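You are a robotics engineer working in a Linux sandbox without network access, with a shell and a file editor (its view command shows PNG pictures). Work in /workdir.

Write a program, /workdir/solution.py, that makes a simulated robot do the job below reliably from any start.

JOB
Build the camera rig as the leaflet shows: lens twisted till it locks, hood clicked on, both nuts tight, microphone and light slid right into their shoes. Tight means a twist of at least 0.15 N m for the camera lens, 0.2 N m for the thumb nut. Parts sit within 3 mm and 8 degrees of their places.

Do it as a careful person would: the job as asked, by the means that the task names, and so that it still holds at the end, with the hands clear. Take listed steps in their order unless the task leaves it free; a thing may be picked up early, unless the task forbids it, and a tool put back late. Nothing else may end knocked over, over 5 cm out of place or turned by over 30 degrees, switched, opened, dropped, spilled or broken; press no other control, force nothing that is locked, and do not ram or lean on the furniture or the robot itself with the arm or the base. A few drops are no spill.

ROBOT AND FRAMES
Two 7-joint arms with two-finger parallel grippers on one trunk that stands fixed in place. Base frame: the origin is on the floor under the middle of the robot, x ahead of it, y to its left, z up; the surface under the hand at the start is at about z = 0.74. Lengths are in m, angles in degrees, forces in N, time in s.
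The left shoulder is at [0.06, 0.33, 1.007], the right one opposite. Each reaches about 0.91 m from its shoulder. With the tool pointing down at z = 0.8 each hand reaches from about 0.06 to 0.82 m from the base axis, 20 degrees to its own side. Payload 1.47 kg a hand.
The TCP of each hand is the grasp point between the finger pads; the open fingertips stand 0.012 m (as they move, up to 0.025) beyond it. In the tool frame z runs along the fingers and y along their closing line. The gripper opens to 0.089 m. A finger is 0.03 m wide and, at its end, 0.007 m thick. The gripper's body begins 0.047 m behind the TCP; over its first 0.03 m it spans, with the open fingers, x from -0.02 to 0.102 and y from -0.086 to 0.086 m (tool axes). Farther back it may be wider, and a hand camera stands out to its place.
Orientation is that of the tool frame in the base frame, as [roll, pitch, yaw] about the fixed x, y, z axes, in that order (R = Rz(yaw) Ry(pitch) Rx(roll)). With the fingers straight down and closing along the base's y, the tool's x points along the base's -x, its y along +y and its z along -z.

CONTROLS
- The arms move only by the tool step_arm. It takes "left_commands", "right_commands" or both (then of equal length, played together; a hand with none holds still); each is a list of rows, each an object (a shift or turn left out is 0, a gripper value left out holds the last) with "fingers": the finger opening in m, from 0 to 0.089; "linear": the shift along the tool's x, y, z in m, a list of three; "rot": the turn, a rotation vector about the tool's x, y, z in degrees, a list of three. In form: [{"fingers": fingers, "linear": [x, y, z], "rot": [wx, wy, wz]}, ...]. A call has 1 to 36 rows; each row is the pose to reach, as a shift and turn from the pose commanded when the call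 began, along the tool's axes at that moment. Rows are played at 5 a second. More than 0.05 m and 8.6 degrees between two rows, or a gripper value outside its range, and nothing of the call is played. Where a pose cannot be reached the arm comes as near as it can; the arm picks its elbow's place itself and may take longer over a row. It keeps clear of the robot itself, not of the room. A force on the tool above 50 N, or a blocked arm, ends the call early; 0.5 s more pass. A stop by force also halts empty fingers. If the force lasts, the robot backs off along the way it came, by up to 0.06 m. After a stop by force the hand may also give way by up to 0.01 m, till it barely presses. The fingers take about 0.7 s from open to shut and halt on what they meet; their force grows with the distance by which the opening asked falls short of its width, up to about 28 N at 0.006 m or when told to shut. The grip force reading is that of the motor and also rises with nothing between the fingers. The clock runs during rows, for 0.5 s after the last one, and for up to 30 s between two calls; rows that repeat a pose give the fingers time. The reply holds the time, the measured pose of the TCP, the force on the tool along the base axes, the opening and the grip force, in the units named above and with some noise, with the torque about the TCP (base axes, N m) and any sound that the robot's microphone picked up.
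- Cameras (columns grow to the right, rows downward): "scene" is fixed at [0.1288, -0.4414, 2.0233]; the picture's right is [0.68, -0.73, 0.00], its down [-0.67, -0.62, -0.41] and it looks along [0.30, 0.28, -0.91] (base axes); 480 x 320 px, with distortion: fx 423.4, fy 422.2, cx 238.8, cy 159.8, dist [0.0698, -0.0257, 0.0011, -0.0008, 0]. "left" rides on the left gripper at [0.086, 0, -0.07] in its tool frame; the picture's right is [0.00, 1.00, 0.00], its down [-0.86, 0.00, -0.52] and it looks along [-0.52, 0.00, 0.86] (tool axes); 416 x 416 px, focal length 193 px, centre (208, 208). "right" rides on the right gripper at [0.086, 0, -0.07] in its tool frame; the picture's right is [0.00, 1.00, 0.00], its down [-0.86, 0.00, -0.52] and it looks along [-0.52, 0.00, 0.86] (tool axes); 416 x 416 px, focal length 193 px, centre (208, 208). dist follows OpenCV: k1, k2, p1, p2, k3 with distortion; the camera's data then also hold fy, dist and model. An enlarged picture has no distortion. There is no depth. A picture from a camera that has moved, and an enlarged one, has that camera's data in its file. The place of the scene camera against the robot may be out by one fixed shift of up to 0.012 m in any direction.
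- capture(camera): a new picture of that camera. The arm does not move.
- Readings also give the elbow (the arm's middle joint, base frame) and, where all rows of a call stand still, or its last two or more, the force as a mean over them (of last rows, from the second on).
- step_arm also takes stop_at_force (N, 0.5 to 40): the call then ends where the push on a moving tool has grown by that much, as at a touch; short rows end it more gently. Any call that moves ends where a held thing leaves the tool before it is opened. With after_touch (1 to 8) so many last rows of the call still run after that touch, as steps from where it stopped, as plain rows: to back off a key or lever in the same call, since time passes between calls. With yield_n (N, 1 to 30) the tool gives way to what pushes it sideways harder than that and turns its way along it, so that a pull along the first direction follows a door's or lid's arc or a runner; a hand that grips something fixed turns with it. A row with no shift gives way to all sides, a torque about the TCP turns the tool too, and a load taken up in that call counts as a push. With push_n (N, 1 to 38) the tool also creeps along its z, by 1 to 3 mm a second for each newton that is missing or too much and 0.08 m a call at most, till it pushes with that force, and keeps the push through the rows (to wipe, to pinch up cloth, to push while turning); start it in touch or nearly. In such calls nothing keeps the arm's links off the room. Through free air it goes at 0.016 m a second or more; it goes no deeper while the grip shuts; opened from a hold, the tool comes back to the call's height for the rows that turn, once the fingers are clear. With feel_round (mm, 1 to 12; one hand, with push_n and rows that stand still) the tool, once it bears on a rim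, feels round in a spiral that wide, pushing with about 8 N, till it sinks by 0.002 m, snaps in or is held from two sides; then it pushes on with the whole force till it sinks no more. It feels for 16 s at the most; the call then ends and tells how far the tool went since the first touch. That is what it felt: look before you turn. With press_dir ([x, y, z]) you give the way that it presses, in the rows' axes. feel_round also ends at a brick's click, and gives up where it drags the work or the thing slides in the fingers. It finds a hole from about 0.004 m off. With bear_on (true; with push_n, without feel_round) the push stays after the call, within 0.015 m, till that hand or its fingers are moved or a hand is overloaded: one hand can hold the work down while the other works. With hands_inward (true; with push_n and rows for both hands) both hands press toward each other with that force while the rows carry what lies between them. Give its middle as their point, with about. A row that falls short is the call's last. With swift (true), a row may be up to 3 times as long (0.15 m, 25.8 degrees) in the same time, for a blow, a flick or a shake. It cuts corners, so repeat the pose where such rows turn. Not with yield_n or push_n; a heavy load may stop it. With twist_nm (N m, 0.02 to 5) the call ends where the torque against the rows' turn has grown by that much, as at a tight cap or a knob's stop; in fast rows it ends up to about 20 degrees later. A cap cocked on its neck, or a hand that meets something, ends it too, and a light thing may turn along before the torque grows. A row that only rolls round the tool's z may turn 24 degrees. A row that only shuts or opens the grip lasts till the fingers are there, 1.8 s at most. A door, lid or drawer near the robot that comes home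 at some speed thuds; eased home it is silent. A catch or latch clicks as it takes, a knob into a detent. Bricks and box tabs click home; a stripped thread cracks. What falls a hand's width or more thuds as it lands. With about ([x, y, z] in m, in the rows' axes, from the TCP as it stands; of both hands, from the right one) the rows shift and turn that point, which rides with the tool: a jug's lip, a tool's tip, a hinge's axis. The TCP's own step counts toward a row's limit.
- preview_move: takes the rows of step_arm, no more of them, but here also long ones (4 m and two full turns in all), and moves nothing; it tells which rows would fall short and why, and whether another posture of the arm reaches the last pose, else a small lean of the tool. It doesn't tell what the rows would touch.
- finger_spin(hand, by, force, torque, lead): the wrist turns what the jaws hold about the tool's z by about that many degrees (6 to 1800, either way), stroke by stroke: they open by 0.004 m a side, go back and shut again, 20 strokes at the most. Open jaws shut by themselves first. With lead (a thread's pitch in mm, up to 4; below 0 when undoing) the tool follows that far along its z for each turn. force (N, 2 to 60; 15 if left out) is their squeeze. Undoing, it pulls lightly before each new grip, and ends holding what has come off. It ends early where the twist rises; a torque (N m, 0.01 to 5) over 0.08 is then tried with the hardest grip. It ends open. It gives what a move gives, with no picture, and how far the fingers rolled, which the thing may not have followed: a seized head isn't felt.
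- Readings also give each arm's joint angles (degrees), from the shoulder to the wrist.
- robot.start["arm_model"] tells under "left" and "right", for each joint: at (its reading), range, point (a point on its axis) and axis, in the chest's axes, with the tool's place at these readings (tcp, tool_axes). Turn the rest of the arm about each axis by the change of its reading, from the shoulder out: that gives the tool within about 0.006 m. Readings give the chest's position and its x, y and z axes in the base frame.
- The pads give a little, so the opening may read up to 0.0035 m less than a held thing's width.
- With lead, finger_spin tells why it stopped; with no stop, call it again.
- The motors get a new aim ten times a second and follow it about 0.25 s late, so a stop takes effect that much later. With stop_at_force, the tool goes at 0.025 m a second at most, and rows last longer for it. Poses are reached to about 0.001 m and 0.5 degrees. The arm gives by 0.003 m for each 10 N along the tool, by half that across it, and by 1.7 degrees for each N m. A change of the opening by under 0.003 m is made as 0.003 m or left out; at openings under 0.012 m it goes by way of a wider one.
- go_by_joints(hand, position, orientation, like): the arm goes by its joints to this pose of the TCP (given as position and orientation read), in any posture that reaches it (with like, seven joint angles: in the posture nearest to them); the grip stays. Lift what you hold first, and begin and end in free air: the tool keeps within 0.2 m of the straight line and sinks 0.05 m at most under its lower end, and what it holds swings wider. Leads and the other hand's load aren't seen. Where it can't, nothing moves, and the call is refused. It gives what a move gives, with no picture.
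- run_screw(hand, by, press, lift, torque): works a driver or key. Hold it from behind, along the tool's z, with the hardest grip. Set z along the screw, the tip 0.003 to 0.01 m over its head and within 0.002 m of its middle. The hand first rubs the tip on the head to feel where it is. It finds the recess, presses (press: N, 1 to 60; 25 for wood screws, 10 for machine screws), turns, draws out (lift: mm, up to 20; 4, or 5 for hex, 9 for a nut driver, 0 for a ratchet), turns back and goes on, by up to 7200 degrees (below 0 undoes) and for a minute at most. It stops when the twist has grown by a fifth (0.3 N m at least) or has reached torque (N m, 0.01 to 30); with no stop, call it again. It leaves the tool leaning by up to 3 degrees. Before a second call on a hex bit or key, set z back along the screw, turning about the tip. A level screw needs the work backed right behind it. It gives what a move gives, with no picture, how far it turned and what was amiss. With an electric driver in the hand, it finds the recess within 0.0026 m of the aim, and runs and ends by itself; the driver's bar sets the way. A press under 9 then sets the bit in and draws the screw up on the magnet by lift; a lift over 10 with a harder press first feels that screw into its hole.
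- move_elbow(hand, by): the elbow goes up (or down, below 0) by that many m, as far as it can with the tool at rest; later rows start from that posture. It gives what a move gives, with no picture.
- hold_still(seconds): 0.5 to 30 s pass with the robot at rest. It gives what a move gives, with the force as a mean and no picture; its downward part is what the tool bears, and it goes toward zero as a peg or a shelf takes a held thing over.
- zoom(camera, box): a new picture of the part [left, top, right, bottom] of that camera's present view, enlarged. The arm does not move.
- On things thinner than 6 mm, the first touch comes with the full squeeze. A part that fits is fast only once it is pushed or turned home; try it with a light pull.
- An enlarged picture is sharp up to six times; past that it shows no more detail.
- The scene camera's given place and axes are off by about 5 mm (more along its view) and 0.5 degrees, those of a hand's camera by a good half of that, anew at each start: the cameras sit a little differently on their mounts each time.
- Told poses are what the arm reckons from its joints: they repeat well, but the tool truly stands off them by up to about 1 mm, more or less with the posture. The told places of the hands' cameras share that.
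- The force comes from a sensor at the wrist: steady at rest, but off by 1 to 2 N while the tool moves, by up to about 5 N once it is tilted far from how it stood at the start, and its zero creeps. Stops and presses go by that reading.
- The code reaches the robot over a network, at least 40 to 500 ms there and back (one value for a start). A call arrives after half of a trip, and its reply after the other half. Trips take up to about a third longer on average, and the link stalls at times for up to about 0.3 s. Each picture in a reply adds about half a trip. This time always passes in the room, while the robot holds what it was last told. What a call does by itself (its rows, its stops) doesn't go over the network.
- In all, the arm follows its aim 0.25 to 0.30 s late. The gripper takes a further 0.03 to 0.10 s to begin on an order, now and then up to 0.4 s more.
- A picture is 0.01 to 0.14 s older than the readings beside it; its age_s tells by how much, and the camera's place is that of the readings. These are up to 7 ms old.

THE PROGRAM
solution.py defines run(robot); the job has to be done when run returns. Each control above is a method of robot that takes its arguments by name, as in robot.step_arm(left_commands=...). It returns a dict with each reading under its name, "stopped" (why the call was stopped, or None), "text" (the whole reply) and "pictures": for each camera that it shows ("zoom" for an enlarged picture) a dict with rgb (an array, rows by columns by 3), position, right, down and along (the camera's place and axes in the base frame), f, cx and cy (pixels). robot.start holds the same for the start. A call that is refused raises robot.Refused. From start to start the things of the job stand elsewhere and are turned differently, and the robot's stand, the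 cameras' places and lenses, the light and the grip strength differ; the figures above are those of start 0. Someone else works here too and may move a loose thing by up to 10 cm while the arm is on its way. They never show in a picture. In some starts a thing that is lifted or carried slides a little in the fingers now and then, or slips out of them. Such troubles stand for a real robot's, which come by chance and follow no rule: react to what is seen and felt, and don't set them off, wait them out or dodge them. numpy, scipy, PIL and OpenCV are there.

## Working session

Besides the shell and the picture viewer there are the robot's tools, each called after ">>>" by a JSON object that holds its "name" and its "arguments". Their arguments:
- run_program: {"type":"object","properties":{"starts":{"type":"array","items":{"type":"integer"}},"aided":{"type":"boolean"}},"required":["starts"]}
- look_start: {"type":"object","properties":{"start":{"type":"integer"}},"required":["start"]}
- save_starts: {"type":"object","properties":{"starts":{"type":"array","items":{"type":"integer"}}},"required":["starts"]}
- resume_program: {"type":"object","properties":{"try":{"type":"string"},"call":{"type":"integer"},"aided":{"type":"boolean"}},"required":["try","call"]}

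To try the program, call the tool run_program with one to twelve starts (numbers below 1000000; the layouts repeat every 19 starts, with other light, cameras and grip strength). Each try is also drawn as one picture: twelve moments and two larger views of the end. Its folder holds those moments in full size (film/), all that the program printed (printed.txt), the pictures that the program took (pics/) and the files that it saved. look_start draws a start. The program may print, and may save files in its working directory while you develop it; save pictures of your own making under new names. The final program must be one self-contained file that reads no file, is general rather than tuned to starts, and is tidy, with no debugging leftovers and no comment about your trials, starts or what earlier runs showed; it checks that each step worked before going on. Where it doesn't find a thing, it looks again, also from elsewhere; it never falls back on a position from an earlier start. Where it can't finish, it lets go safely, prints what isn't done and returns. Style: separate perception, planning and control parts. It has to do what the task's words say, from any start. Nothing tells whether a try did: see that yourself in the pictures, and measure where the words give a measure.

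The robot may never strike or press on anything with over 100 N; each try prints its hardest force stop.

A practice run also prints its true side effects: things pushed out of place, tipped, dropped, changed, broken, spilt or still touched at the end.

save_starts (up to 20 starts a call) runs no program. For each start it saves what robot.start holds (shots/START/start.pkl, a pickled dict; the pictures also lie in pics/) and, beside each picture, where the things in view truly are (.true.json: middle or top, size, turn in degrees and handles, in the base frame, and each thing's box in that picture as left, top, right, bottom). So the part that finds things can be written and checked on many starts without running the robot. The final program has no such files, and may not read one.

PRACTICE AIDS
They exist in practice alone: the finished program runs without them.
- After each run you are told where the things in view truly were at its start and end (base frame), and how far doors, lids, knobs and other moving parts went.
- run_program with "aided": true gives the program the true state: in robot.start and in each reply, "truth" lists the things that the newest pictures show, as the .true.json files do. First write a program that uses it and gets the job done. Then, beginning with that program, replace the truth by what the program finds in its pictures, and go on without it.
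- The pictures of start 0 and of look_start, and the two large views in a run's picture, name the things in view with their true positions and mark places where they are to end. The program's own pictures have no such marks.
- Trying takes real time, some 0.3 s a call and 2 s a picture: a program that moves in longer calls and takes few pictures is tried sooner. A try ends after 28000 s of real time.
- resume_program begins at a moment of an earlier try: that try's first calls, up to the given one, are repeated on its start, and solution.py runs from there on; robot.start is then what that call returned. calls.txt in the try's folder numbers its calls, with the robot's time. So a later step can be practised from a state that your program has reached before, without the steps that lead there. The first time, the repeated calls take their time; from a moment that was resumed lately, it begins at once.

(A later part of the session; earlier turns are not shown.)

```bash
cd /workdir; cat src/45_plan.py
```

```text
# ======================================================================================
# Planning: clearances, grasps and ways
# ======================================================================================

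GATE_Z = 1.0
WIDEST = 0.088
DOWN = pose(np.diag([-1.0, 1.0, -1.0]))


@functools.cache
def gripper_arrays(gap):
    spans = np.array([box[:3] for box in gripper_boxes(gap)]) * MM
    return spans.mean(2), np.ptp(spans, axis=2) / 2, np.array([box[3] for box in gripper_boxes(gap)]) * MM


def clearance(tool, gap, points, table=True):
    """How far the gripper keeps from the points and the table beyond its margins, up to 0.02."""
    middle, half, margin = gripper_arrays(round(gap, 3))
    p = (points - tool[:3, 3]) @ tool[:3, :3]
    p[:, 1] = np.abs(p[:, 1])
    p = p[(np.abs(p[:, 0] - 0.025) < 0.11) & (p[:, 1] < 0.12) & (np.abs(p[:, 2] + 0.135) < 0.185)]
    least = 0.02
    if len(p):
        least = (np.linalg.norm(np.maximum(np.abs(p[:, None] - middle) - half, 0), axis=2) - margin).min()
    if table:
        up = tool[2, :3] * (1, -np.sign(tool[2, 1]), 1)
        least = min(least, (tool[2, 3] + middle @ up - half @ np.abs(up) - 1.5 * margin - TABLE_Z).min())
    return min(least, 0.02)


def gripper_cloud(tool, gap):
    """Points along the edges and over the faces of a gripper, with its margins."""
    middle, half, margin = gripper_arrays(round(gap, 3))
    points = []
    for m, h in zip(middle, half + margin[:, None]):
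        grid = np.stack(np.meshgrid(*[np.linspace(-1, 1, int(a / 0.007) + 2) for a in h]), -1).reshape(-1, 3)
        points.append(m + h * grid[np.abs(grid).max(1) == 1])
    points = np.vstack(points)
    return apply(tool, np.vstack([points, points * (1, -1, 1)]))


def in_between(poses, stride=0.02):
    """The poses with more between them."""
    result = [poses[0]]
    for a, b in zip(poses, poses[1:]):
        n = int(max(np.array(difference(a, b)) / (stride, 20))) + 1
        result += [blend(a, b, (k + 1) / n) for k in range(n)]
    return result


class Grasp:
    """A way to hold a thing: the tool's pose in the thing's frame, the width between the pads, a cost."""

    def __init__(self, tool, width, cost=0.0):
        self.tool, self.width, self.cost = tool, width, cost

    def opening(self, room):
        return min(self.width + room, WIDEST)


@functools.cache
def grasps_of(kind, pinches=None):
    """The grasps that the pinches allow without the gripper touching the thing elsewhere."""
    found = []
    for pinch in pinches or kind.pinches:
        first = -EY if pinch.axis[2] else -EZ
        for angle, flip, lean, (rank, depth) in itertools.product(
                [a for a in pinch.angles if a >= 0 or not kind.round], SIDES, pinch.leans, enumerate(pinch.depths)):
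            tool = (frame(flip * pinch.axis, turn(pinch.axis, angle)[:3, :3] @ first, pinch.middle)
                    @ turn(EX, lean) @ shift(z=depth - finger_tip(pinch.width)))
            if clearance(tool, min(pinch.width + 0.008, WIDEST), kind.cloud, False) > 0:
                found.append(Grasp(tool, pinch.width, pinch.cost + 0.5 * rank + abs(lean) / 8))
    return found


class Reach:
    """A checked way for a hand: poses from a gate in free air inward, and the posture at the gate."""

    def __init__(self, hand, poses, joints, gap):
        self.hand, self.poses, self.joints, self.gap = hand, poses, joints, gap
        self.grasp, self.twin = None, np.eye(4)


class Site:
    """Where a thing is to go. way lists its poses there, from outside in, as moves in its seat's frame."""

    def __init__(self, seat, way, upright=False):
        self.seat, self.way, self.upright = seat, way, upright

    def tools(self, grasp, twin):
        return [self.seat @ move @ twin @ grasp.tool for move in self.way]


def table_site(where):
    up = inverse(where)[:3, 2]
    return Site(where, [shift(*up * height) for height in (0.04, 0.015, 0)])


class Planner:
    """Finds grasps, ways and viewpoints that the arms can reach and that keep clear of all that is known."""

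    PICK_ROOMS, RELEASE_ROOM = (0.018, 0.01), 0.009
    MEETING = np.array([0.42, 0.0, 1.03])

    def __init__(self, world, start):
        self.world = world
        self.kin = {hand: Kinematics(start, hand.name) for hand in world.hands}
        self.homes, self.shunned = {}, []
        for hand in world.hands:
            home = shift(0.33, 0.42 * hand.side, 1.1) @ turn(EZ, 180) @ DOWN
            self.homes[hand] = Reach(hand, [home], self.kin[hand].best(home)[0], WIDEST)

    def obstacles(self, without=None):
        standing = [t for t in self.world.known() if t is not without and not isinstance(t.carrier, Hand)]
        return np.vstack([self.world.clutter] + [t.cloud() for t in standing])

    def links(self, hand, joints):
        """Points along the middle of an arm, from the shoulder to the wrist."""
        tool, places = self.kin[hand].forward(joints)
        places = np.vstack([places, apply(tool, (0, 0, -0.22))])
        return np.vstack([np.linspace(a, b, 6) for a, b in zip(places, places[1:])])

    def apart(self, hand, joints, gap, other_joints, other_gap):
        """Whether the two arms keep clear of each other in these postures."""
        tools = self.kin[hand].forward(joints)[0], self.kin[hand.other].forward(other_joints)[0]
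        links = self.links(hand, joints), self.links(hand.other, other_joints)
        if cKDTree(links[0]).query(links[1])[0].min() < 0.15:
            return False
        if np.linalg.norm(tools[0][:3, 3] - tools[1][:3, 3]) > 0.5:
            return True
        clouds = gripper_cloud(tools[0], gap), gripper_cloud(tools[1], other_gap)
        return (clearance(tools[0], gap, clouds[1], False) > 0
                and min(cKDTree(links[k]).query(clouds[1 - k][::4])[0].min() for k in (0, 1)) > 0.075)

    def ease(self, hand, tool):
        return self.kin[hand].best(tool)[1]

    def postures(self, hand, poses, last=None):
        """Postures along poses that end in the easiest one; None where the arm can't follow."""
        chain = [self.kin[hand].best(poses[-1], last, 3)[0]]
        for tool in in_between(poses, 0.05)[-2::-1]:
            if chain[0] is None:
                break
            joints = self.kin[hand].best(tool, chain[0], 40)[0]
            chain.insert(0, joints if joints is not None and np.abs(joints - chain[0]).max() < 45 else None)
        return None if chain[0] is None else chain

    def gate(self, hand, tool):
        """A pose in free air over a pose, drawn toward the shoulder where that is far."""
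        inward = unit((self.kin[hand].shoulder - tool[:3, 3]) * (1, 1, 0))
        gates = [moved(tool, pull * inward + max(GATE_Z - tool[2, 3], 0) * EZ) for pull in np.arange(0, 0.2, 0.04)]
        return min(enumerate(gates), key=lambda g: self.ease(hand, g[1]) + 0.7 * g[0])[1]

    def reach(self, hand, poses, gap, points):
        """Checks a way inward from the gate over its first pose."""
        poses = [self.gate(hand, poses[0])] + list(poses)
        if any(clearance(tool, gap, points) < 0 for tool in in_between(poses)):
            return None
        chain = self.postures(hand, poses)
        return chain and Reach(hand, poses, chain[0], gap)

    def swing_is_free(self, hand, start, end):
        """Whether an arm, with its load, can go between two postures by its joints."""
        points, load = self.obstacles(), self.world.load(hand)
        tree = cKDTree(points)
        for joints in np.linspace(start, end, int(np.abs(end - start).max() / 10) + 3)[1:-1]:
            tool = self.kin[hand].forward(joints)[0]
            if (clearance(tool, hand.gap, points) < 0.012 or tree.query(self.links(hand, joints))[0].min() < 0.09
                    or not self.apart(hand, joints, hand.gap, hand.other.joints, hand.other.gap)
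                    or load and tree.query(apply(tool @ load.local, load.kind.cloud[::7]))[0].min() < 0.025):
                return False
        return True

    def routes(self, reach):
        """Free ways by the joints to a reach's gate, the shortest first, each as a list of (pose, posture)."""
        hand, kin = reach.hand, self.kin[reach.hand]
        home, middle = self.homes[hand], (hand.joints + reach.joints) / 2
        halfway = kin.forward(middle)[0]
        stops = [(moved(halfway, (0.45 - halfway[0, 3], 0, 1.1 - halfway[2, 3])), middle), (home.poses[0], middle),
                 (moved(home.poses[0], (0.1, -0.2 * hand.side, 0.05)), middle)]
        escapes = [(moved(hand.pose, (dx, dy * hand.side, dz)), hand.joints)
                   for dy, dz, dx in itertools.product((0.15, 0), (0, 0.14), (0, -0.08, 0.1))]
        for stages in [[]] + [[stop] for stop in stops + escapes] + [[e, (home.poses[0], home.joints)] for e in escapes]:
            route = [(tool, kin.best(tool, near, 3)[0]) for tool, near in stages] + [(reach.poses[0], reach.joints)]
            postures = [hand.joints] + [joints for _, joints in route]
            if all(b is not None and self.swing_is_free(hand, a, b) for a, b in zip(postures, postures[1:])):
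                yield route

    # ---- taking and placing

    def rate(self, hand, tools, gap, points):
        """The cost of standing at some poses: awkward postures, little room, a tilted tool, failures there."""
        if max(tool[2, 2] for tool in tools) > -0.05:
            return np.inf
        room = 0.02
        for tool in tools:
            room = min(room, clearance(tool, gap, points))
            if room < 0:
                return np.inf
        failures = sum(h is hand and np.all(np.less(difference(bad, tool), (0.02, 20)))
                       for h, bad in self.shunned for tool in (tools[0], tools[-1]))
        return (max(self.ease(hand, tool) for tool in tools) + max(1 - room / 0.006, 0)
                + 1.5 * (1 + tools[-1][2, 2]) + failures)

    def pick_costs(self, thing, where, hand, grasp, points):
        """The ways to take a thing with a grasp, as (cost, tool pose, opening), the best first."""
        options = []
        for twin in thing.kind.twins:
            tool = where @ twin @ grasp.tool
            for rank, room in enumerate(self.PICK_ROOMS):
                cost = self.rate(hand, [tool], grasp.opening(room), points) + rank
                if cost < np.inf:
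                    options.append((cost + grasp.cost, tool, grasp.opening(room)))
                    break
        return sorted(options, key=lambda o: o[0])

    def pick_reach(self, hand, grasp, options, points):
        for _, tool, gap in options[:4]:
            reach = self.reach(hand, [tool @ shift(z=-0.085), tool], gap, points)
            if reach and self.reach(hand, [raised(tool, 0.09), tool], grasp.opening(0.003), points):
                reach.grasp = grasp
                return reach
        return None

    def still_fits(self, reach, tool):
        """Whether a planned pick can be shifted to the pose that a closer look calls for."""
        distance, angle = difference(reach.poses[-1], tool)
        return (distance < 0.02 and angle < 20 and self.ease(reach.hand, tool) < np.inf
                and min(clearance(tool @ shift(z=-back), reach.gap, self.obstacles()) for back in (0, 0.02)) > -0.002)

    def place_costs(self, thing, site, hand, grasp, points):
        """The ways to bring a thing to a site with a grasp, as (cost, twin), the best first."""
        options = []
        for twin in thing.kind.twins:
            tools = site.tools(grasp, twin)
            if not site.upright or tools[-1][2, 2] < -0.99:
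                options.append((self.rate(hand, tools[:0:-1], grasp.opening(self.RELEASE_ROOM), points), twin))
        return sorted((o for o in options if o[0] < np.inf), key=lambda o: o[0])

    def place_reach(self, site, hand, grasp, options, points):
        gap = grasp.opening(self.RELEASE_ROOM)
        for _, twin in options[:4]:
            tools = site.tools(grasp, twin)
            reach = self.reach(hand, tools, gap, points)
            if reach and self.reach(hand, [tools[-1] @ shift(z=-0.06), tools[-1]], gap, points):
                reach.grasp, reach.twin = grasp, twin
                return reach
        return None

    def holds(self, thing, where=None):
        """The hands and grasps that a thing is or can be held with, as (cost, hand, grasp, pick options)."""
        if where is None and isinstance(thing.carrier, Hand):
            return [(0.0, thing.carrier, Grasp(inverse(thing.local), thing.carrier.gap), None)]
        where = thing.pose if where is None else where
        points = np.vstack([self.obstacles(thing), apply(where, thing.kind.shape_at(where).cloud)])
        points = points[np.linalg.norm(points - where[:3, 3], axis=1) < 0.35]
        rated = [(hand, grasp, self.pick_costs(thing, where, hand, grasp, points))
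                 for hand in self.world.hands for grasp in grasps_of(thing.kind)]
        return sorted(((o[0][0], hand, grasp, o) for hand, grasp, o in rated if o), key=lambda h: h[0])

    def direct(self, thing, holds, site):
        """A pick (None if it is held) and a placing by one hand."""
        points = self.obstacles(thing)
        near = points[np.linalg.norm(points - site.seat[:3, 3], axis=1) < 0.4]
        rated = [(cost, hand, grasp, picks, self.place_costs(thing, site, hand, grasp, near))
                 for cost, hand, grasp, picks in holds]
        for _, hand, grasp, picks, places in sorted((r for r in rated if r[4]), key=lambda r: r[0] + r[4][0][0])[:25]:
            pick = picks and self.pick_reach(hand, grasp, picks, points)
            place = (pick or not picks) and self.place_reach(site, hand, grasp, places, points)
            if place:
                return pick, None, place
        return None

    def meeting(self, giver, given, taker, taken):
        """Reaches for two hands to a place in the air where one takes a thing from the other."""
        ways = {giver: given.tool[:3, 2], taker: taken.tool[:3, 2]}
        left, right = (ways[hand] for hand in self.world.hands)
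        centre = (given.tool[:3, 3] + taken.tool[:3, 3]) / 2
        options = []
        for lean, swing, out in itertools.product((0, 25, 50, -25), (0, 25, -25), (0, 0.06)):
            where = (shift(*self.MEETING + out * EX) @ turn(EZ, swing) @ turn(EY, -lean) @ frame(EY, -EZ)
                     @ inverse(frame(right - left, left + right, centre)))
            options.append((self.ease(giver, where @ given.tool) + self.ease(taker, where @ taken.tool), where))
        for _, where in sorted(options, key=lambda o: o[0])[:3]:
            tools = where @ given.tool, where @ taken.tool
            give = self.postures(giver, [tools[0] @ shift(z=-0.12), tools[0]])
            take = self.postures(taker, [tools[1] @ shift(z=-0.12), tools[1]])
            if give and take and self.apart(giver, give[-1], given.opening(0.012), take[-1], taken.opening(0.014)):
                reaches = (Reach(giver, [tools[0]], give[-1], given.opening(0.012)),
                           Reach(taker, [tools[1] @ shift(z=-0.12), tools[1]], take[0], taken.opening(0.014)))
                reaches[0].grasp, reaches[1].grasp = given, taken
                return reaches
        return None

    def relayed(self, thing, holds, site):
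        """A pick, a meeting of the hands and a placing by the second hand."""
        points = self.obstacles(thing)
        near = points[np.linalg.norm(points - site.seat[:3, 3], axis=1) < 0.4]
        places = [(hand, grasp, self.place_costs(thing, site, hand, grasp, near))
                  for hand in self.world.hands for grasp in grasps_of(thing.kind)]
        pairs = [(first[0] + second[2][0][0] + second[1].cost, first, second) for first in holds[:30] for second in places
                 if second[2] and second[0] is not first[1]
                 and 70 < angle_between(first[2].tool[:3, 2], second[1].tool[:3, 2]) < 150]
        for _, (_, giver, given, picks), (taker, taken, options) in sorted(pairs, key=lambda p: p[0])[:300]:
            clouds = [gripper_cloud(given.tool @ shift(z=-back), given.opening(0.012)) for back in (0, 0.02)]
            if min(clearance(taken.tool @ shift(z=-back), taken.opening(0.014), np.vstack(clouds), False)
                   for back in (0, 0.02)) < 0.002:
                continue
            meeting = self.meeting(giver, given, taker, taken)
            pick = meeting and picks and self.pick_reach(giver, given, picks, points)
            place = meeting and (pick or not picks) and self.place_reach(site, taker, taken, options, points)
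            if place:
                return pick, meeting, place
        return None

    def transfer(self, thing, site, where=None):
        """How to bring a thing to a site: a pick, a meeting and a placing; the first two may be None."""
        holds = self.holds(thing, where)
        return self.direct(thing, holds, site) or self.relayed(thing, holds, site)

    def front_zone(self):
        """Points in front of the base where the lens and the hood need room."""
        grid = np.mgrid[-0.045:0.046:0.01, -0.135:-0.05:0.01].reshape(2, -1).T
        return apply(self.world.base.pose, np.column_stack([grid, 0 * grid[:, 0]]))

    def spots(self, thing):
        """Free places on the table to stand a thing, the handiest first."""
        base, bare = self.world.base, self.world.bare
        taken = cKDTree(np.vstack([self.obstacles(thing), self.front_zone()])[:, :2])
        radius = np.linalg.norm((thing.kind.cloud - thing.kind.middle)[:, :2], axis=1).max()
        places = bare[::11]
        places = places[places[:, 0] < base.pose[0, 3] + 0.05]
        room = np.minimum(taken.query(places)[0] - radius, 0.05)
        rim = radius * np.array([(np.cos(a), np.sin(a)) for a in np.linspace(0, 2 * np.pi, 8, endpoint=False)])
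        good = (room > 0.012) & (cKDTree(bare).query(places[:, None] + rim)[0].max(1) < 0.003)
        costs = np.linalg.norm(places - (0.45, base.pose[1, 3] / 2), axis=1) - 6 * room
        chosen = []
        for place in places[good][np.argsort(costs[good])]:
            if all(np.linalg.norm(place - c) > 0.05 for c in chosen):
                chosen.append(place)
        return chosen[:8]

    def stopover(self, thing, onward=None):
        """A site on the table for a thing and the plan to get it there; from there it can go onward."""
        holds = self.holds(thing)
        rests = [rest for rest in thing.kind.rests if abs(rest[2, 3] - thing.kind.holder) > 1e-6 or not thing.kind.holder]
        yaws = [0] if thing.kind.round else [-90, 90, 0, 180]
        for way, spot in itertools.product((self.direct, self.relayed), self.spots(thing)):
            for rest, yaw in itertools.product(rests[:2], yaws):
                site = table_site(flat_pose(*spot, yaw) @ shift(*-apply(rest, thing.kind.middle)[:2]) @ rest)
                plan = way(thing, holds, site)
                if plan and (not onward or self.transfer(thing, onward, site.seat)):
                    return site, plan
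        return None

    # ---- looking and steadying

    def stations(self, hand, near=None):
        """Viewpoints over a hand's half of the table, or round a point."""
        if near is None:
            rows = ((0.42, 22), (0.57, 22), (0.72, 26))
            places = [(x, y, tilt) for k, y in enumerate((0.17, -0.02) if hand.side > 0 else (-0.40, -0.21))
                      for x, tilt in rows[::1 - 2 * k]]
        else:
            places = [(min(near[0] + dx, 0.74), near[1] + dy, 26) for dx, dy in
                      ((-0.13, 0.11), (0.05, 0.11), (-0.04, 0), (0.05, -0.11), (-0.13, -0.11))
                      if self.world.load(hand.other) or (near[1] + dy > -0.05) == (hand.side > 0)]
        for x, y, tilt in places:
            tool = turn(EY, -tilt) @ turn(EZ, 180) @ DOWN
            tool = moved(tool, (max(x, 0.36), y, 1.1) - apply(tool, hand.mount[:3, 3]))
            joints = self.kin[hand].best(tool, hand.joints, 0.3)[0]
            if joints is not None:
                yield Reach(hand, [tool], joints, WIDEST)

    def calibration_tour(self, hand):
        """Viewpoints over the base with the hand turned and tilted in different ways."""
        point = apply(self.world.base.pose, (0, 0, 0.02))
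        outward = unit((point - self.kin[hand].shoulder) * (1, 1, 0))
        heading = np.degrees(np.arctan2(outward[1], outward[0]))
        for yaw, tilt in ((180, 42), (100, 25), (20, 15), (-20, 0), (-100, 25)):
            for more in (0, 10, 20):
                tool = turn(np.cross(outward, EZ), tilt + more) @ turn(EZ, heading + yaw * hand.side) @ DOWN
                camera = tool @ hand.mount
                distance = (GATE_Z - 0.005 + camera[2, 3] - point[2]) / -camera[2, 2]
                tool = moved(tool, point - apply(camera @ turn(EX, 10), (0, 0, distance)))
                tool = raised(tool, GATE_Z - tool[2, 3])
                joints = self.kin[hand].best(tool, hand.joints, 0.3)[0]
                if joints is not None and tool[0, 3] < point[0] + 0.1:
                    yield Reach(hand, [tool], joints, WIDEST)
                    break

    def insight(self, thing, tool, eye):
        """How much a view from an eye tells of a held thing's sliding and swinging, as a matrix."""
        at = tool @ thing.local
        points, across = thing.shape.outline(apply(inverse(at), eye))
        points, across = apply(thing.local, points), across @ thing.local[:3, :3].T
        covers = [(t.shape, t.pose) for t in self.world.known() if t.fitted]
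        for shape, where in covers + [(gripper_shape(round(thing.carrier.gap, 3)), tool)]:
            shown = ~shape.hides(apply(inverse(where) @ tool, points), apply(inverse(where), eye), MM)
            points, across = points[shown], across[shown]
        slopes = np.column_stack([across[:, ::2], np.cross(points, across)[:, 1] / 0.03])
        return slopes.T @ slopes

    def keeps_apart(self, reach, busy):
        """Whether a reach keeps clear of the other arm, where that is and at its busy poses."""
        hand, other = reach.hand, reach.hand.other
        working = [self.kin[other].best(tool, other.joints, 40)[0] for tool in busy]
        return all(self.apart(hand, joints, reach.gap, others, other.gap) for joints in self.postures(hand, reach.poses)[::-2]
                   for others in [other.joints] + working if others is not None)

    def lookout(self, hand, thing, busy):
        """A viewpoint that adds most to what the other hand's camera sees of its load, at its first busy pose."""
        target, points, options = apply(busy[0] @ thing.local, thing.kind.middle), self.obstacles(), []
        own = self.insight(thing, busy[0], (busy[0] @ hand.other.mount)[:3, 3]) + np.eye(3)
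        for heading, dip in itertools.product(range(0, 360, 30), (25, 45)):
            way = (turn(EZ, heading) @ turn(EY, dip))[:3, 0]
            if way[0] > -0.5 and way[1] * hand.side < 0.5:
                gain = np.log(np.linalg.det(own + self.insight(thing, busy[0], target - 0.3 * way)))
                for roll, distance in itertools.product(range(0, 360, 45), (0.27, 0.35)):
                    camera = frame(-EZ, way, target - distance * way) @ turn(EZ, roll) @ turn(EX, -20)
                    tool = camera @ inverse(hand.mount)
                    if tool[2, 2] < -0.2:
                        options.append((0.6 * self.ease(hand, tool) - gain + 5 * distance, tool))
        for cost, tool in sorted(options, key=lambda o: o[0])[:40]:
            reach = cost < np.inf and clearance(tool, WIDEST, points) > 0.019 and self.reach(hand, [tool], WIDEST, points)
            if reach and self.keeps_apart(reach, busy) and next(self.routes(reach), None):
                return reach
        return None

    def steadying(self, hand, thing, pinches, busy):
        """A grasp that holds a fitted thing still and keeps clear of the other hand at its busy poses."""
        points, other = self.obstacles(), hand.other
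        points = np.vstack([points] + [gripper_cloud(tool, other.gap + self.RELEASE_ROOM) for tool in busy])
        options = [(self.rate(hand, [thing.pose @ g.tool], g.opening(0.012), points) + g.cost, g)
                   for g in grasps_of(thing.kind, pinches)]
        for cost, grasp in sorted(options, key=lambda o: o[0])[:20]:
            tool, gap = thing.pose @ grasp.tool, grasp.opening(0.012)
            reach = cost < np.inf and self.reach(hand, [tool @ shift(z=-0.085), tool], gap, points)
            if reach and self.keeps_apart(reach, busy):
                reach.grasp = grasp
                return reach
        return None
```

```bash
cd /workdir; cat src/60_arms.py src/70_handle.py; cat dev/hook.py
```

```text
# ======================================================================================
# Control: the arms
# ======================================================================================

class Arms:
    """The robot's calls, in poses of the base frame; every reply updates the hands."""

    def __init__(self, robot, hands):
        self.robot, self.hands = robot, hands
        self.read(robot.start)
        for hand in hands:
            hand.aim = hand.pose

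    def read(self, reading):
        self.reading = reading
        for hand in self.hands:
            rotation = Rotation.from_euler("xyz", reading[hand.name + "_orientation"], degrees=True)
            hand.pose = pose(rotation.as_matrix(), reading[hand.name + "_position"])
            hand.joints = np.array(reading[hand.name + "_joint angles"], float)
            hand.gap = float(np.clip(reading[hand.name + "_finger_gap"], 0, 0.089))
            hand.force = np.array(reading.get(hand.name + "_mean force", reading[hand.name + "_force"]))
            hand.torque = np.array(reading[hand.name + "_ft_torque"])

    def heard(self, *sounds):
        lines = [line for line in self.reading["text"].split("\n") if line.startswith("heard")]
        return any(sound in line for sound in sounds for line in lines)

    def call(self, control, **arguments):
        try:
            self.read(getattr(self.robot, control)(**arguments))
        except self.robot.Refused as refusal:
            raise Refusal(f"{control} was refused: {refusal}") from refusal
        stopped = self.reading["stopped"]
        if stopped and "passed its limit" in stopped:
            for hand in self.hands:
                hand.aim = hand.pose
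            raise Trouble("a hand ran into something")
        return stopped

    def play(self, hand, poses, fingers=None, **options):
        """Plays one row for each pose; gives why the call stopped, or None."""
        start = hand.aim
        rows = [{"linear": step[:3, 3].tolist(), "rot": rotation_vector(step).tolist()}
                for step in (inverse(start) @ p for p in poses)]
        if fingers is not None:
            rows[0]["fingers"] = float(fingers)
        stopped = self.call("step_arm", **{hand.name + "_commands": rows}, **options)
        if stopped and "row's line" in stopped:
            line = [blend(a, b, s) for a, b in zip([start] + poses, poses) for s in np.linspace(0, 1, 9)]
            hand.aim = min(line, key=lambda p: np.dot(difference(p, hand.pose), (1, MM)))
        elif stopped or "push_n" in options or "out of reach" in self.reading["text"]:
            hand.aim = hand.pose
        else:
            hand.aim = poses[-1]
        return stopped

    def follow(self, hand, poses, stride=0.025, sweep=6.0, fingers=None, **options):
        """Goes along straight lines through the poses, by so many metres and degrees a row at most."""
        rows = []
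        for a, b in zip([hand.aim] + poses, poses):
            n = int(max(np.array(difference(a, b)) / (stride, sweep))) + 1
            rows += [blend(a, b, (k + 1) / n) for k in range(n)]
        rows.append(rows[-1])
        for k in range(0, len(rows), 34):
            stopped = self.play(hand, rows[k:k + 34], fingers, **options)
            if stopped:
                return stopped
        return None

    def glide(self, hand, poses, **options):
        """A move through free air, which has to arrive."""
        stopped = self.follow(hand, poses, **options)
        if not stopped and np.any(np.greater(difference(hand.pose, poses[-1]), (2 * MM, 1))):
            hand.aim = hand.pose
            stopped = self.follow(hand, poses[-1:], **options)
        distance, angle = difference(hand.pose, poses[-1])
        if stopped or distance > 4 * MM or angle > 3:
            hand.aim = hand.pose
            raise Trouble(f"the {hand.name} hand did not get to its pose ({stopped or 'it fell short'})")

    def settle(self, hand, target):
        """Goes to a pose close by as exactly as the arm can."""
        aim = target
        for _ in range(3):
            self.play(hand, [aim] * 2)
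            distance, angle = difference(hand.pose, target)
            if distance < 0.5 * MM and angle < 0.3:
                return
            aim = aim @ blend(np.eye(4), inverse(hand.pose) @ target, 0.7)

    def touch(self, hand, target, force, stride=0.004, **options):
        """Goes toward a pose till the push has grown by the force; tells whether it touched."""
        return bool(self.follow(hand, [target], stride, stop_at_force=force, **options))

    def swing(self, hand, target, joints):
        """Goes to a pose by the joints, into the posture given."""
        angles = Rotation.from_matrix(target[:3, :3]).as_euler("xyz", degrees=True)
        stopped = self.call("go_by_joints", hand=hand.name, position=target[:3, 3].tolist(),
                            orientation=angles.tolist(), like=joints.tolist())
        arrived = not stopped and difference(hand.pose, target)[0] < 4 * MM
        hand.aim = target if arrived else hand.pose
        if not arrived:
            raise Trouble(f"the {hand.name} arm did not get to its pose ({stopped or 'it fell short'})")

    def set_fingers(self, hand, gap):
        self.play(hand, [hand.aim], gap)

    def press(self, hand, direction, force, **options):
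        """Presses along a direction of the base frame, standing still."""
        way = hand.aim[:3, :3].T @ direction
        return self.play(hand, [hand.aim] * 5, push_n=force, press_dir=way.tolist(), **options)

    def nudge(self, hand, step):
        """Shifts the aim by a short step and reads the force at rest."""
        aim = moved(hand.aim, step)
        self.play(hand, [blend(hand.aim, aim, 0.5)] + [aim] * 4)

    def relax(self, hand, free):
        """Gives way till the force is as it was in free air, so that the hand won't spring when it lets go."""
        for _ in range(4):
            load = hand.force - free
            if np.linalg.norm(load) < 2.5:
                break
            self.nudge(hand, 0.45 * MM * load)
        if difference(hand.aim, hand.pose)[0] > 3 * MM:
            hand.aim = hand.pose

    def spin(self, hand, degrees, torque, lead):
        """Turns what the jaws hold about the tool's z, stroke by stroke; tells whether it came tight."""
        stopped = self.call("finger_spin", hand=hand.name, by=degrees, torque=torque, lead=lead)
        hand.aim = hand.pose
        return "rose to the torque" in (stopped or "")


# ======================================================================================
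# Control: looking for things, taking them and carrying them
# ======================================================================================

class Handler:
    """Moves the hands about and brings things from where they lie to where they are wanted."""

    def __init__(self, robot):
        self.world = World()
        self.arms = Arms(robot, self.world.hands)
        self.eyes = Eyes(robot, self.world)
        self.planner = Planner(self.world, robot.start)
        self.last_reach = None

    # ---- moving about

    def rise(self, hand):
        """Lifts a hand from where it is into free air."""
        if hand.pose[2, 3] < GATE_Z - 0.01:
            clear = raised(hand.aim, np.clip(0.86 - hand.aim[2, 3], 0.01, 0.09))
            self.arms.glide(hand, [clear, self.planner.gate(hand, clear)], stride=0.02)
            self.check_load(hand)

    def back_off(self, hand, distance=0.06):
        self.arms.glide(hand, [hand.aim @ shift(z=-distance)], stride=0.012)

    def withdraw(self, hand):
        """Opens an unladen hand a little and draws it back from whatever it is at."""
        self.arms.set_fingers(hand, min(hand.gap + 0.01, WIDEST))
        self.back_off(hand)

    def travel(self, reach):
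        """Takes a hand to the gate of a reach, by way of its home or a middle posture where need be."""
        hand = reach.hand
        self.rise(hand)
        if np.abs(hand.joints - reach.joints).max() < 8 and difference(hand.aim, reach.poses[0])[0] < MM:
            return
        for route in self.planner.routes(reach):
            try:
                for tool, joints in route:
                    self.arms.swing(hand, tool, joints)
            except Refusal:
                continue
            return self.check_load(hand)
        raise Trouble(f"there is no free way for the {hand.name} arm")

    def park(self, hand):
        self.travel(self.planner.homes[hand])

    def make_room(self, hand):
        """Sends the other hand home; where this one is in its way, it goes home first."""
        try:
            self.park(hand.other)
        except Trouble:
            self.park(hand)
            self.park(hand.other)

    def enter(self, reach, count, alone=True):
        """Takes a hand to the gate of a reach and on through so many of its poses."""
        hand, self.last_reach = reach.hand, reach
        if alone:
            self.make_room(hand)
        self.travel(reach)
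        self.arms.glide(hand, reach.poses[:count + 1], stride=0.02, fingers=None if self.world.load(hand) else reach.gap)

    def check_load(self, hand):
        thing = self.world.load(hand)
        if thing and hand.gap < 0.5 * thing.width:
            thing.lose()
            raise Trouble(f"the {thing.name} slipped out of the fingers")

    # ---- looking for things

    def scan(self, near=None):
        """Views of the table from above by the free hands: all of it, or the part near a point."""
        views = []
        for hand in self.world.hands:
            for reach in self.planner.stations(hand, near) if not self.world.load(hand) else ():
                self.make_room(hand)
                self.travel(reach)
                views.append(self.eyes.look(hand))
        return views

    def calibrate(self):
        base, views = self.world.base, []
        for hand in self.world.hands[::-1]:
            self.make_room(hand)
            for reach in self.planner.calibration_tour(hand):
                self.travel(reach)
                views.append(self.eyes.look(hand, base.cloud()))
        return self.eyes.calibrate(views)

    def survey(self):
        """Finds all the parts and the room round them, and measures the hands' cameras on the base."""
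        world = self.world
        for hand in world.hands:
            self.arms.set_fingers(hand, WIDEST)
        for _ in range(3):
            views = self.scan()
            self.eyes.search(Chart(views), [world.base], 1)
            if world.base.known and self.calibrate():
                break
            world.base.lose()
        else:
            raise Trouble("the base was not found")
        chart = Chart(views)
        self.eyes.search(chart, world.lost(), 1)
        world.clutter, world.bare = chart.room(world.known())

    def find(self, thing):
        """Looks for a lost thing near its last place, then all over the table."""
        for near in (thing.last_seen, None):
            views = self.scan(near)
            for other in self.world.loose():
                if self.eyes.missed(views, other):
                    other.lose()
            self.eyes.search(Chart(views), self.world.lost())
            if thing.known:
                return
        raise Trouble(f"the {thing.name} was not found")

    # ---- taking and passing

    def grip(self, thing, hand, grasp):
        """Shuts the fingers on a thing and checks that it is between them."""
        self.arms.set_fingers(hand, 0)
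        if abs(hand.gap - grasp.width) > min(0.005, 0.6 * grasp.width):
            self.arms.set_fingers(hand, grasp.opening(0.016))
            self.back_off(hand)
            raise Trouble(f"the fingers did not close on the {thing.name} as expected")

    def close_in(self, hand, tool):
        """The last stretch to a grasp; it ends at a touch."""
        self.arms.touch(hand, tool, 6, 0.005)
        if difference(hand.pose, tool)[0] > 0.004:
            self.back_off(hand, 0.05)
            raise Trouble("a finger touched something on its way in")

    def pick(self, thing, reach):
        hand, planned = reach.hand, thing.pose
        self.enter(reach, 1)
        for back in (0.04, 0):
            if not self.eyes.locate([self.eyes.look(hand, thing.surroundings())], thing):
                thing.lose()
                raise Trouble(f"the {thing.name} is not where it was")
            tool = thing.pose @ inverse(planned) @ reach.poses[-1]
            if not self.planner.still_fits(reach, tool):
                raise Trouble(f"the {thing.name} lies otherwise than planned")
            if back:
                self.arms.glide(hand, [tool @ shift(z=-0.085), tool @ shift(z=-back)], stride=0.01)
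        self.close_in(hand, tool)
        self.grip(thing, hand, reach.grasp)
        thing.take(hand, tool @ inverse(reach.grasp.tool))
        self.arms.glide(hand, [raised(hand.aim, 0.03)], stride=0.008)
        self.rise(hand)

    def inspect_held(self, thing):
        """Measures how a thing lies in its hand."""
        hand = thing.carrier
        if not self.eyes.locate_held([self.eyes.look(hand, thing.surroundings())], thing):
            raise Trouble(f"the {thing.name} does not show in the fingers")

    def hand_over(self, thing, give, take):
        giver, taker = give.hand, take.hand
        self.make_room(giver)
        self.arms.set_fingers(taker, take.gap)
        self.travel(give)
        self.inspect_held(thing)
        self.travel(take)
        views = [self.eyes.look(hand, thing.surroundings()) for hand in (taker, giver)]
        seen = self.eyes.locate_held(views, thing)
        tool = thing.pose @ take.grasp.tool
        if not seen or clearance(tool, take.gap, gripper_cloud(giver.pose, giver.gap), False) < -0.002:
            raise Trouble(f"the {thing.name} does not lie right for the other hand")
        self.arms.glide(taker, [tool @ shift(z=-0.1), tool @ shift(z=-0.045)], stride=0.012)
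        self.close_in(taker, tool)
        self.grip(thing, taker, take.grasp)
        self.arms.set_fingers(giver, give.gap)
        thing.take(taker, tool @ inverse(take.grasp.tool))
        self.back_off(giver, 0.12)

    def bring(self, thing, site, plan=None):
        """Gets a thing into a hand that can take it to a site; gives that hand's reach."""
        for _ in range(4):
            plan = plan or self.planner.transfer(thing, site)
            if not plan:
                self.set_aside(thing, site)
                continue
            (pick, meeting, place), plan = plan, None
            if pick:
                self.pick(thing, pick)
            if meeting:
                self.hand_over(thing, *meeting)
            self.inspect_held(thing)
            if np.all(np.less(difference(inverse(thing.local), place.grasp.tool), (0.008, 12))):
                return place
        raise Trouble(f"there is no way to bring the {thing.name} to its place")

    # ---- setting down

    def let_go(self, thing, host=None):
        hand, opening = thing.carrier, min(thing.width + self.planner.RELEASE_ROOM, WIDEST)
        self.arms.set_fingers(hand, opening)
        thing.put(thing.goal() if host else thing.pose, host)
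        self.back_off(hand)

    def set_down(self, thing, site, plan=None):
        """Stands a thing on the table, lowering it till the table bears it."""
        place = self.bring(thing, site, plan)
        hand = place.hand
        tools = site.tools(Grasp(inverse(thing.local), thing.width), place.twin)
        self.enter(place, 0)
        self.arms.glide(hand, tools[:1], stride=0.015)
        weight = max(-hand.force[2], 0)
        for _ in range(3):
            self.arms.touch(hand, raised(tools[-1], -0.006), weight + 3)
            self.check_load(hand)
            if hand.pose[2, 3] < tools[-1][2, 3] + 0.004:
                break
        self.let_go(thing)
        thing.put(site.seat @ place.twin)
        if not self.eyes.locate([self.eyes.look(hand, thing.surroundings())], thing):
            thing.lose()
            raise Trouble(f"the {thing.name} did not stay where it was set down")

    def set_aside(self, thing, onward=None):
        """Moves a thing to a free spot, from which it can go on to a site if one is given."""
        found = self.planner.stopover(thing, onward)
        if not found:
            raise Trouble(f"there is no place to set the {thing.name} down")
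        self.set_down(thing, *found)

# ---- development hook
import time, pickle, traceback, sys, os
np.set_printoptions(precision=2,suppress=True,linewidth=200)
NAMES={'rig base':'base','video camera':'camera','battery pack':'battery','top bar':'bar','wooden grip':'grip','shotgun microphone':'microphone','video light':'light','amber filter':'filter','camera lens':'lens','lens hood':'hood','thumb nut':'nut'}
LOG=open('log.txt','w',buffering=1)
def log(*a): print(*a,file=LOG)
_print=print
def print(*a,**k):
    _print(*a,**k)
    if 'file' not in k: _print('##',*a,file=LOG)
class Spy:
    def __init__(s,r,n=0):
        s.r=r; s.n=n; s.start=r.start; s.Refused=r.Refused; s.truth={}; s.t=0; s.W=None; s.stale={}; s.cpu=time.process_time()
    def __getattr__(s,name):
        def f(**kw):
            cpu=time.process_time()-s.cpu
            try: L=getattr(s.r,name)(**kw)
            except s.Refused as e:
                log('   REFUSED',name,e); raise
            finally: s.cpu=time.process_time()
            s.n+=1; s.last=L
            who=[f.name for f in traceback.extract_stack()[:-1] if f.name not in('call','play','follow','f','run','attempt','<module>','<listcomp>','<lambda>','wrapped','_run_code','_run_module_as_main','__enter__','__exit__')][-3:]
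            h=kw.get('hand') or kw.get('camera') or ('left' if 'left_commands' in kw else 'right' if 'right_commands' in kw else None)
            opt={k:v for k,v in kw.items() if k in('stop_at_force','push_n','feel_round','twist_nm','yield_n','by','torque','lead')}
            txt=''
            if 't' in L: s.t=L['t']
            for k in ([h] if h else ['left','right']):
                if k+'_position' in L:
                    txt+=' %s %s F%s g%.1f'%(k[0],np.array(L[k+'_position'])*1000,np.array(L.get(k+'_mean force',L[k+'_force'])),L[k+'_finger_gap']*1000)
            extra=[k[:260] for k in L['text'].split('\n') if not k.startswith(('left','right','chest','t:','stops so','picture','truth','stopped')) and name not in('zoom','capture')]
            st=(L.get('stopped') or '').replace('the force on the tool ','').split('; the commanded')[0][:200]
            log('%d t%.0f%s %s %s'%(s.n,s.t,' cpu%.1f'%cpu if cpu>1 else '','>'.join(who),name if name!='step_arm' else ''),opt or '',txt,st,extra or '')
            for t in L.get('truth') or []:
                k=NAMES.get(t['name'])
                if k and name in('zoom','capture'): s.truth.setdefault(s.n,[]).append((k,t))
            if s.W and name in('zoom','capture'):
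                for t in s.W.known():
                    c=[(np.linalg.norm(np.array(u['centre'])-t.middle()),u) for k,u in s.truth.get(s.n,[]) if k==t.name.split()[-1]]
                    if c:
                        d,u=min(c,key=lambda c:c[0]); two=t.name.endswith(('nut','grip')) and len(c)<2 and d>0.105
                        if d>(0.0035 if isinstance(t.carrier,Hand) else 0.007) and not two and abs(d-s.stale.get(t.name,0))>0.002 and s.n>30:
                            s.stale[t.name]=d; log('       STALE',t.name,'in hand' if isinstance(t.carrier,Hand) else '',(t.middle()-u['centre'])*1000,'tilt',u.get('tilt'))
            return L
        return f
def truth_err(t):
    c=[(np.linalg.norm(np.array(u['centre'])-t.middle()),u) for k,u in SPY.truth.get(SPY.n,[]) if k==t.name.split()[-1]]
    if not c: return ''
    u=min(c,key=lambda c:c[0])[1]
    return 'err%s'%((t.middle()-u['centre'])*1000).round(1)
SHOT=[0]
def overlay(views,things,tag):
    ims=[]
    for v in views[:3]:
        im=cv2.resize((255*(v.rgb/255.)**0.75).astype(np.uint8),None,fx=1.5,fy=1.5,interpolation=cv2.INTER_CUBIC)
        for k,t in enumerate(things):
            at=inverse(v.camera)@t.pose
            o=Outline(v,t.shape,lambda x:at,None,[(sh,inverse(v.camera)@w) for sh,w in v.grippers+[(u.shape,u.pose) for u in SPY.W.known() if u is not t]]); o.trace(0)
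            for p in o.pixels(0): cv2.circle(im,tuple(int(a) for a in ((p+0.5)*1.5-0.5)*16),12,[(0,255,0),(255,0,255),(0,255,255),(255,255,0)][k%4],-1,cv2.LINE_AA,4)
        ims.append(im)
    os.makedirs('ov',exist_ok=True)
    cv2.imwrite('ov/%03d_%s.jpg'%(SPY.n,tag),np.hstack(ims)[...,::-1])
def watch(name):
    old=getattr(Eyes,name)
    def wrapped(self,views,*a,**k):
        W=SPY.W; thing=a[0] if a else W.base; before=thing.pose; os.makedirs('fit',exist_ok=True); self.sup=[]
        pickle.dump(dict(name=name,thing=thing.name,views=[(cv2.imencode('.png',v.rgb)[1],v.told,v.f,v.centre,v.hand.name) for v in views],
            hands=[(h.pose,h.gap,h.mount,h.flaw) for h in W.hands],things={n:(getattr(t.carrier,'name',None),t.local,t.found,t.width) for n,t in W.things.items()},truth=SPY.truth.get(SPY.n,[])),open('fit/%03d_%s.pkl'%(SPY.n,name),'wb'))
        r=old(self,views,*a,**k)
        d=difference(before,thing.pose)
        log('      ',name,thing.name,'moved %.1f mm %.1f deg'%(d[0]*1000,d[1]),self.sup,truth_err(thing))
        if name!='locate_rig' or not r:
            overlay(views,[t for t in W.known() if t.carrier or t in (thing,W.base)],name+'_'+thing.name.replace(' ','_'))
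        return r
    setattr(Eyes,name,wrapped)
for n in ('locate','locate_held','locate_rig','misplacement'): watch(n)
_t=Eyes.track
def trk(self,*a):
    r=_t(self,*a); self.sup.append(round(float(r),2)); return r
Eyes.track=trk; Eyes.sup=[]
_find=Chart.find
def cf(self,thing,*a):
    r=_find(self,thing,*a); log('       find',thing.name,'%.2f'%r[0],None if r[1] is None else (r[1][:3,3]*1000,round(yaw_of(r[1])),round(r[1][2,2],1))); return r
Chart.find=cf
_tr=Planner.transfer
def tr(self,thing,*a):
    r=_tr(self,thing,*a)
    log('       plan',thing.name,r and [(x.hand.name,'tilt %.0f'%angle_between(x.poses[-1][:3,2],-EZ),'tcp',x.grasp.tool[:3,3]*1000,'gap %.0f'%(x.gap*1000)) for x in (r[0],r[2]) if x],r and bool(r[1])); return r
Planner.transfer=tr
def dump(b,k):
    W=b.world
    st=dict(k=k,n=SPY.n,clutter=W.clutter,bare=W.bare,hands=[(h.aim,h.mount,h.flaw) for h in W.hands],things={n:(getattr(t.carrier,'name',None),t.local,t.found,t.width) for n,t in W.things.items()},start={a:SPY.start[a] for a in('arm_model','chest position','pictures')})
    pickle.dump(st,open('state%02d.pkl'%k,'wb')); log('STATE',k,'call',SPY.n)
def restore(b,st):
    W=b.world; W.clutter,W.bare=st['clutter'],st['bare']
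    for h,v in zip(W.hands,st['hands']): h.aim,h.mount,h.flaw=v
    for n,(c,l,f,w) in st['things'].items():
        t=W.things[n]; t.carrier=W.things.get(c) or {h.name:h for h in W.hands}.get(c); t.local,t.found,t.width=l,f,w
        if t.fitted: t.local=t.seat
def run(robot):
    global SPY
    st=pickle.loads(RESUME) if RESUME else None
    SPY=Spy(robot,st['n'] if st else 0)
    if st: SPY.start={**robot.start,**st['start']}
    b=Builder(SPY); SPY.W=b.world; b.TRIES=TRIES
    t0=time.time()
    try:
        if st: restore(b,st)
        else: b.survey(); print('lost',[t.name for t in b.world.lost()])
        for k,(step,thing) in enumerate(b.steps()):
            if st and k<st['k']: continue
            dump(b,k)
            if k>=UPTO: break
            b.attempt(step,thing)
        else: dump(b,k+1)
        if 'extra' in globals(): extra(b)
    except Trouble as e: print('GAVE UP',e)
    print('real %.0f cpu %.0f'%(time.time()-t0,time.process_time()))
```

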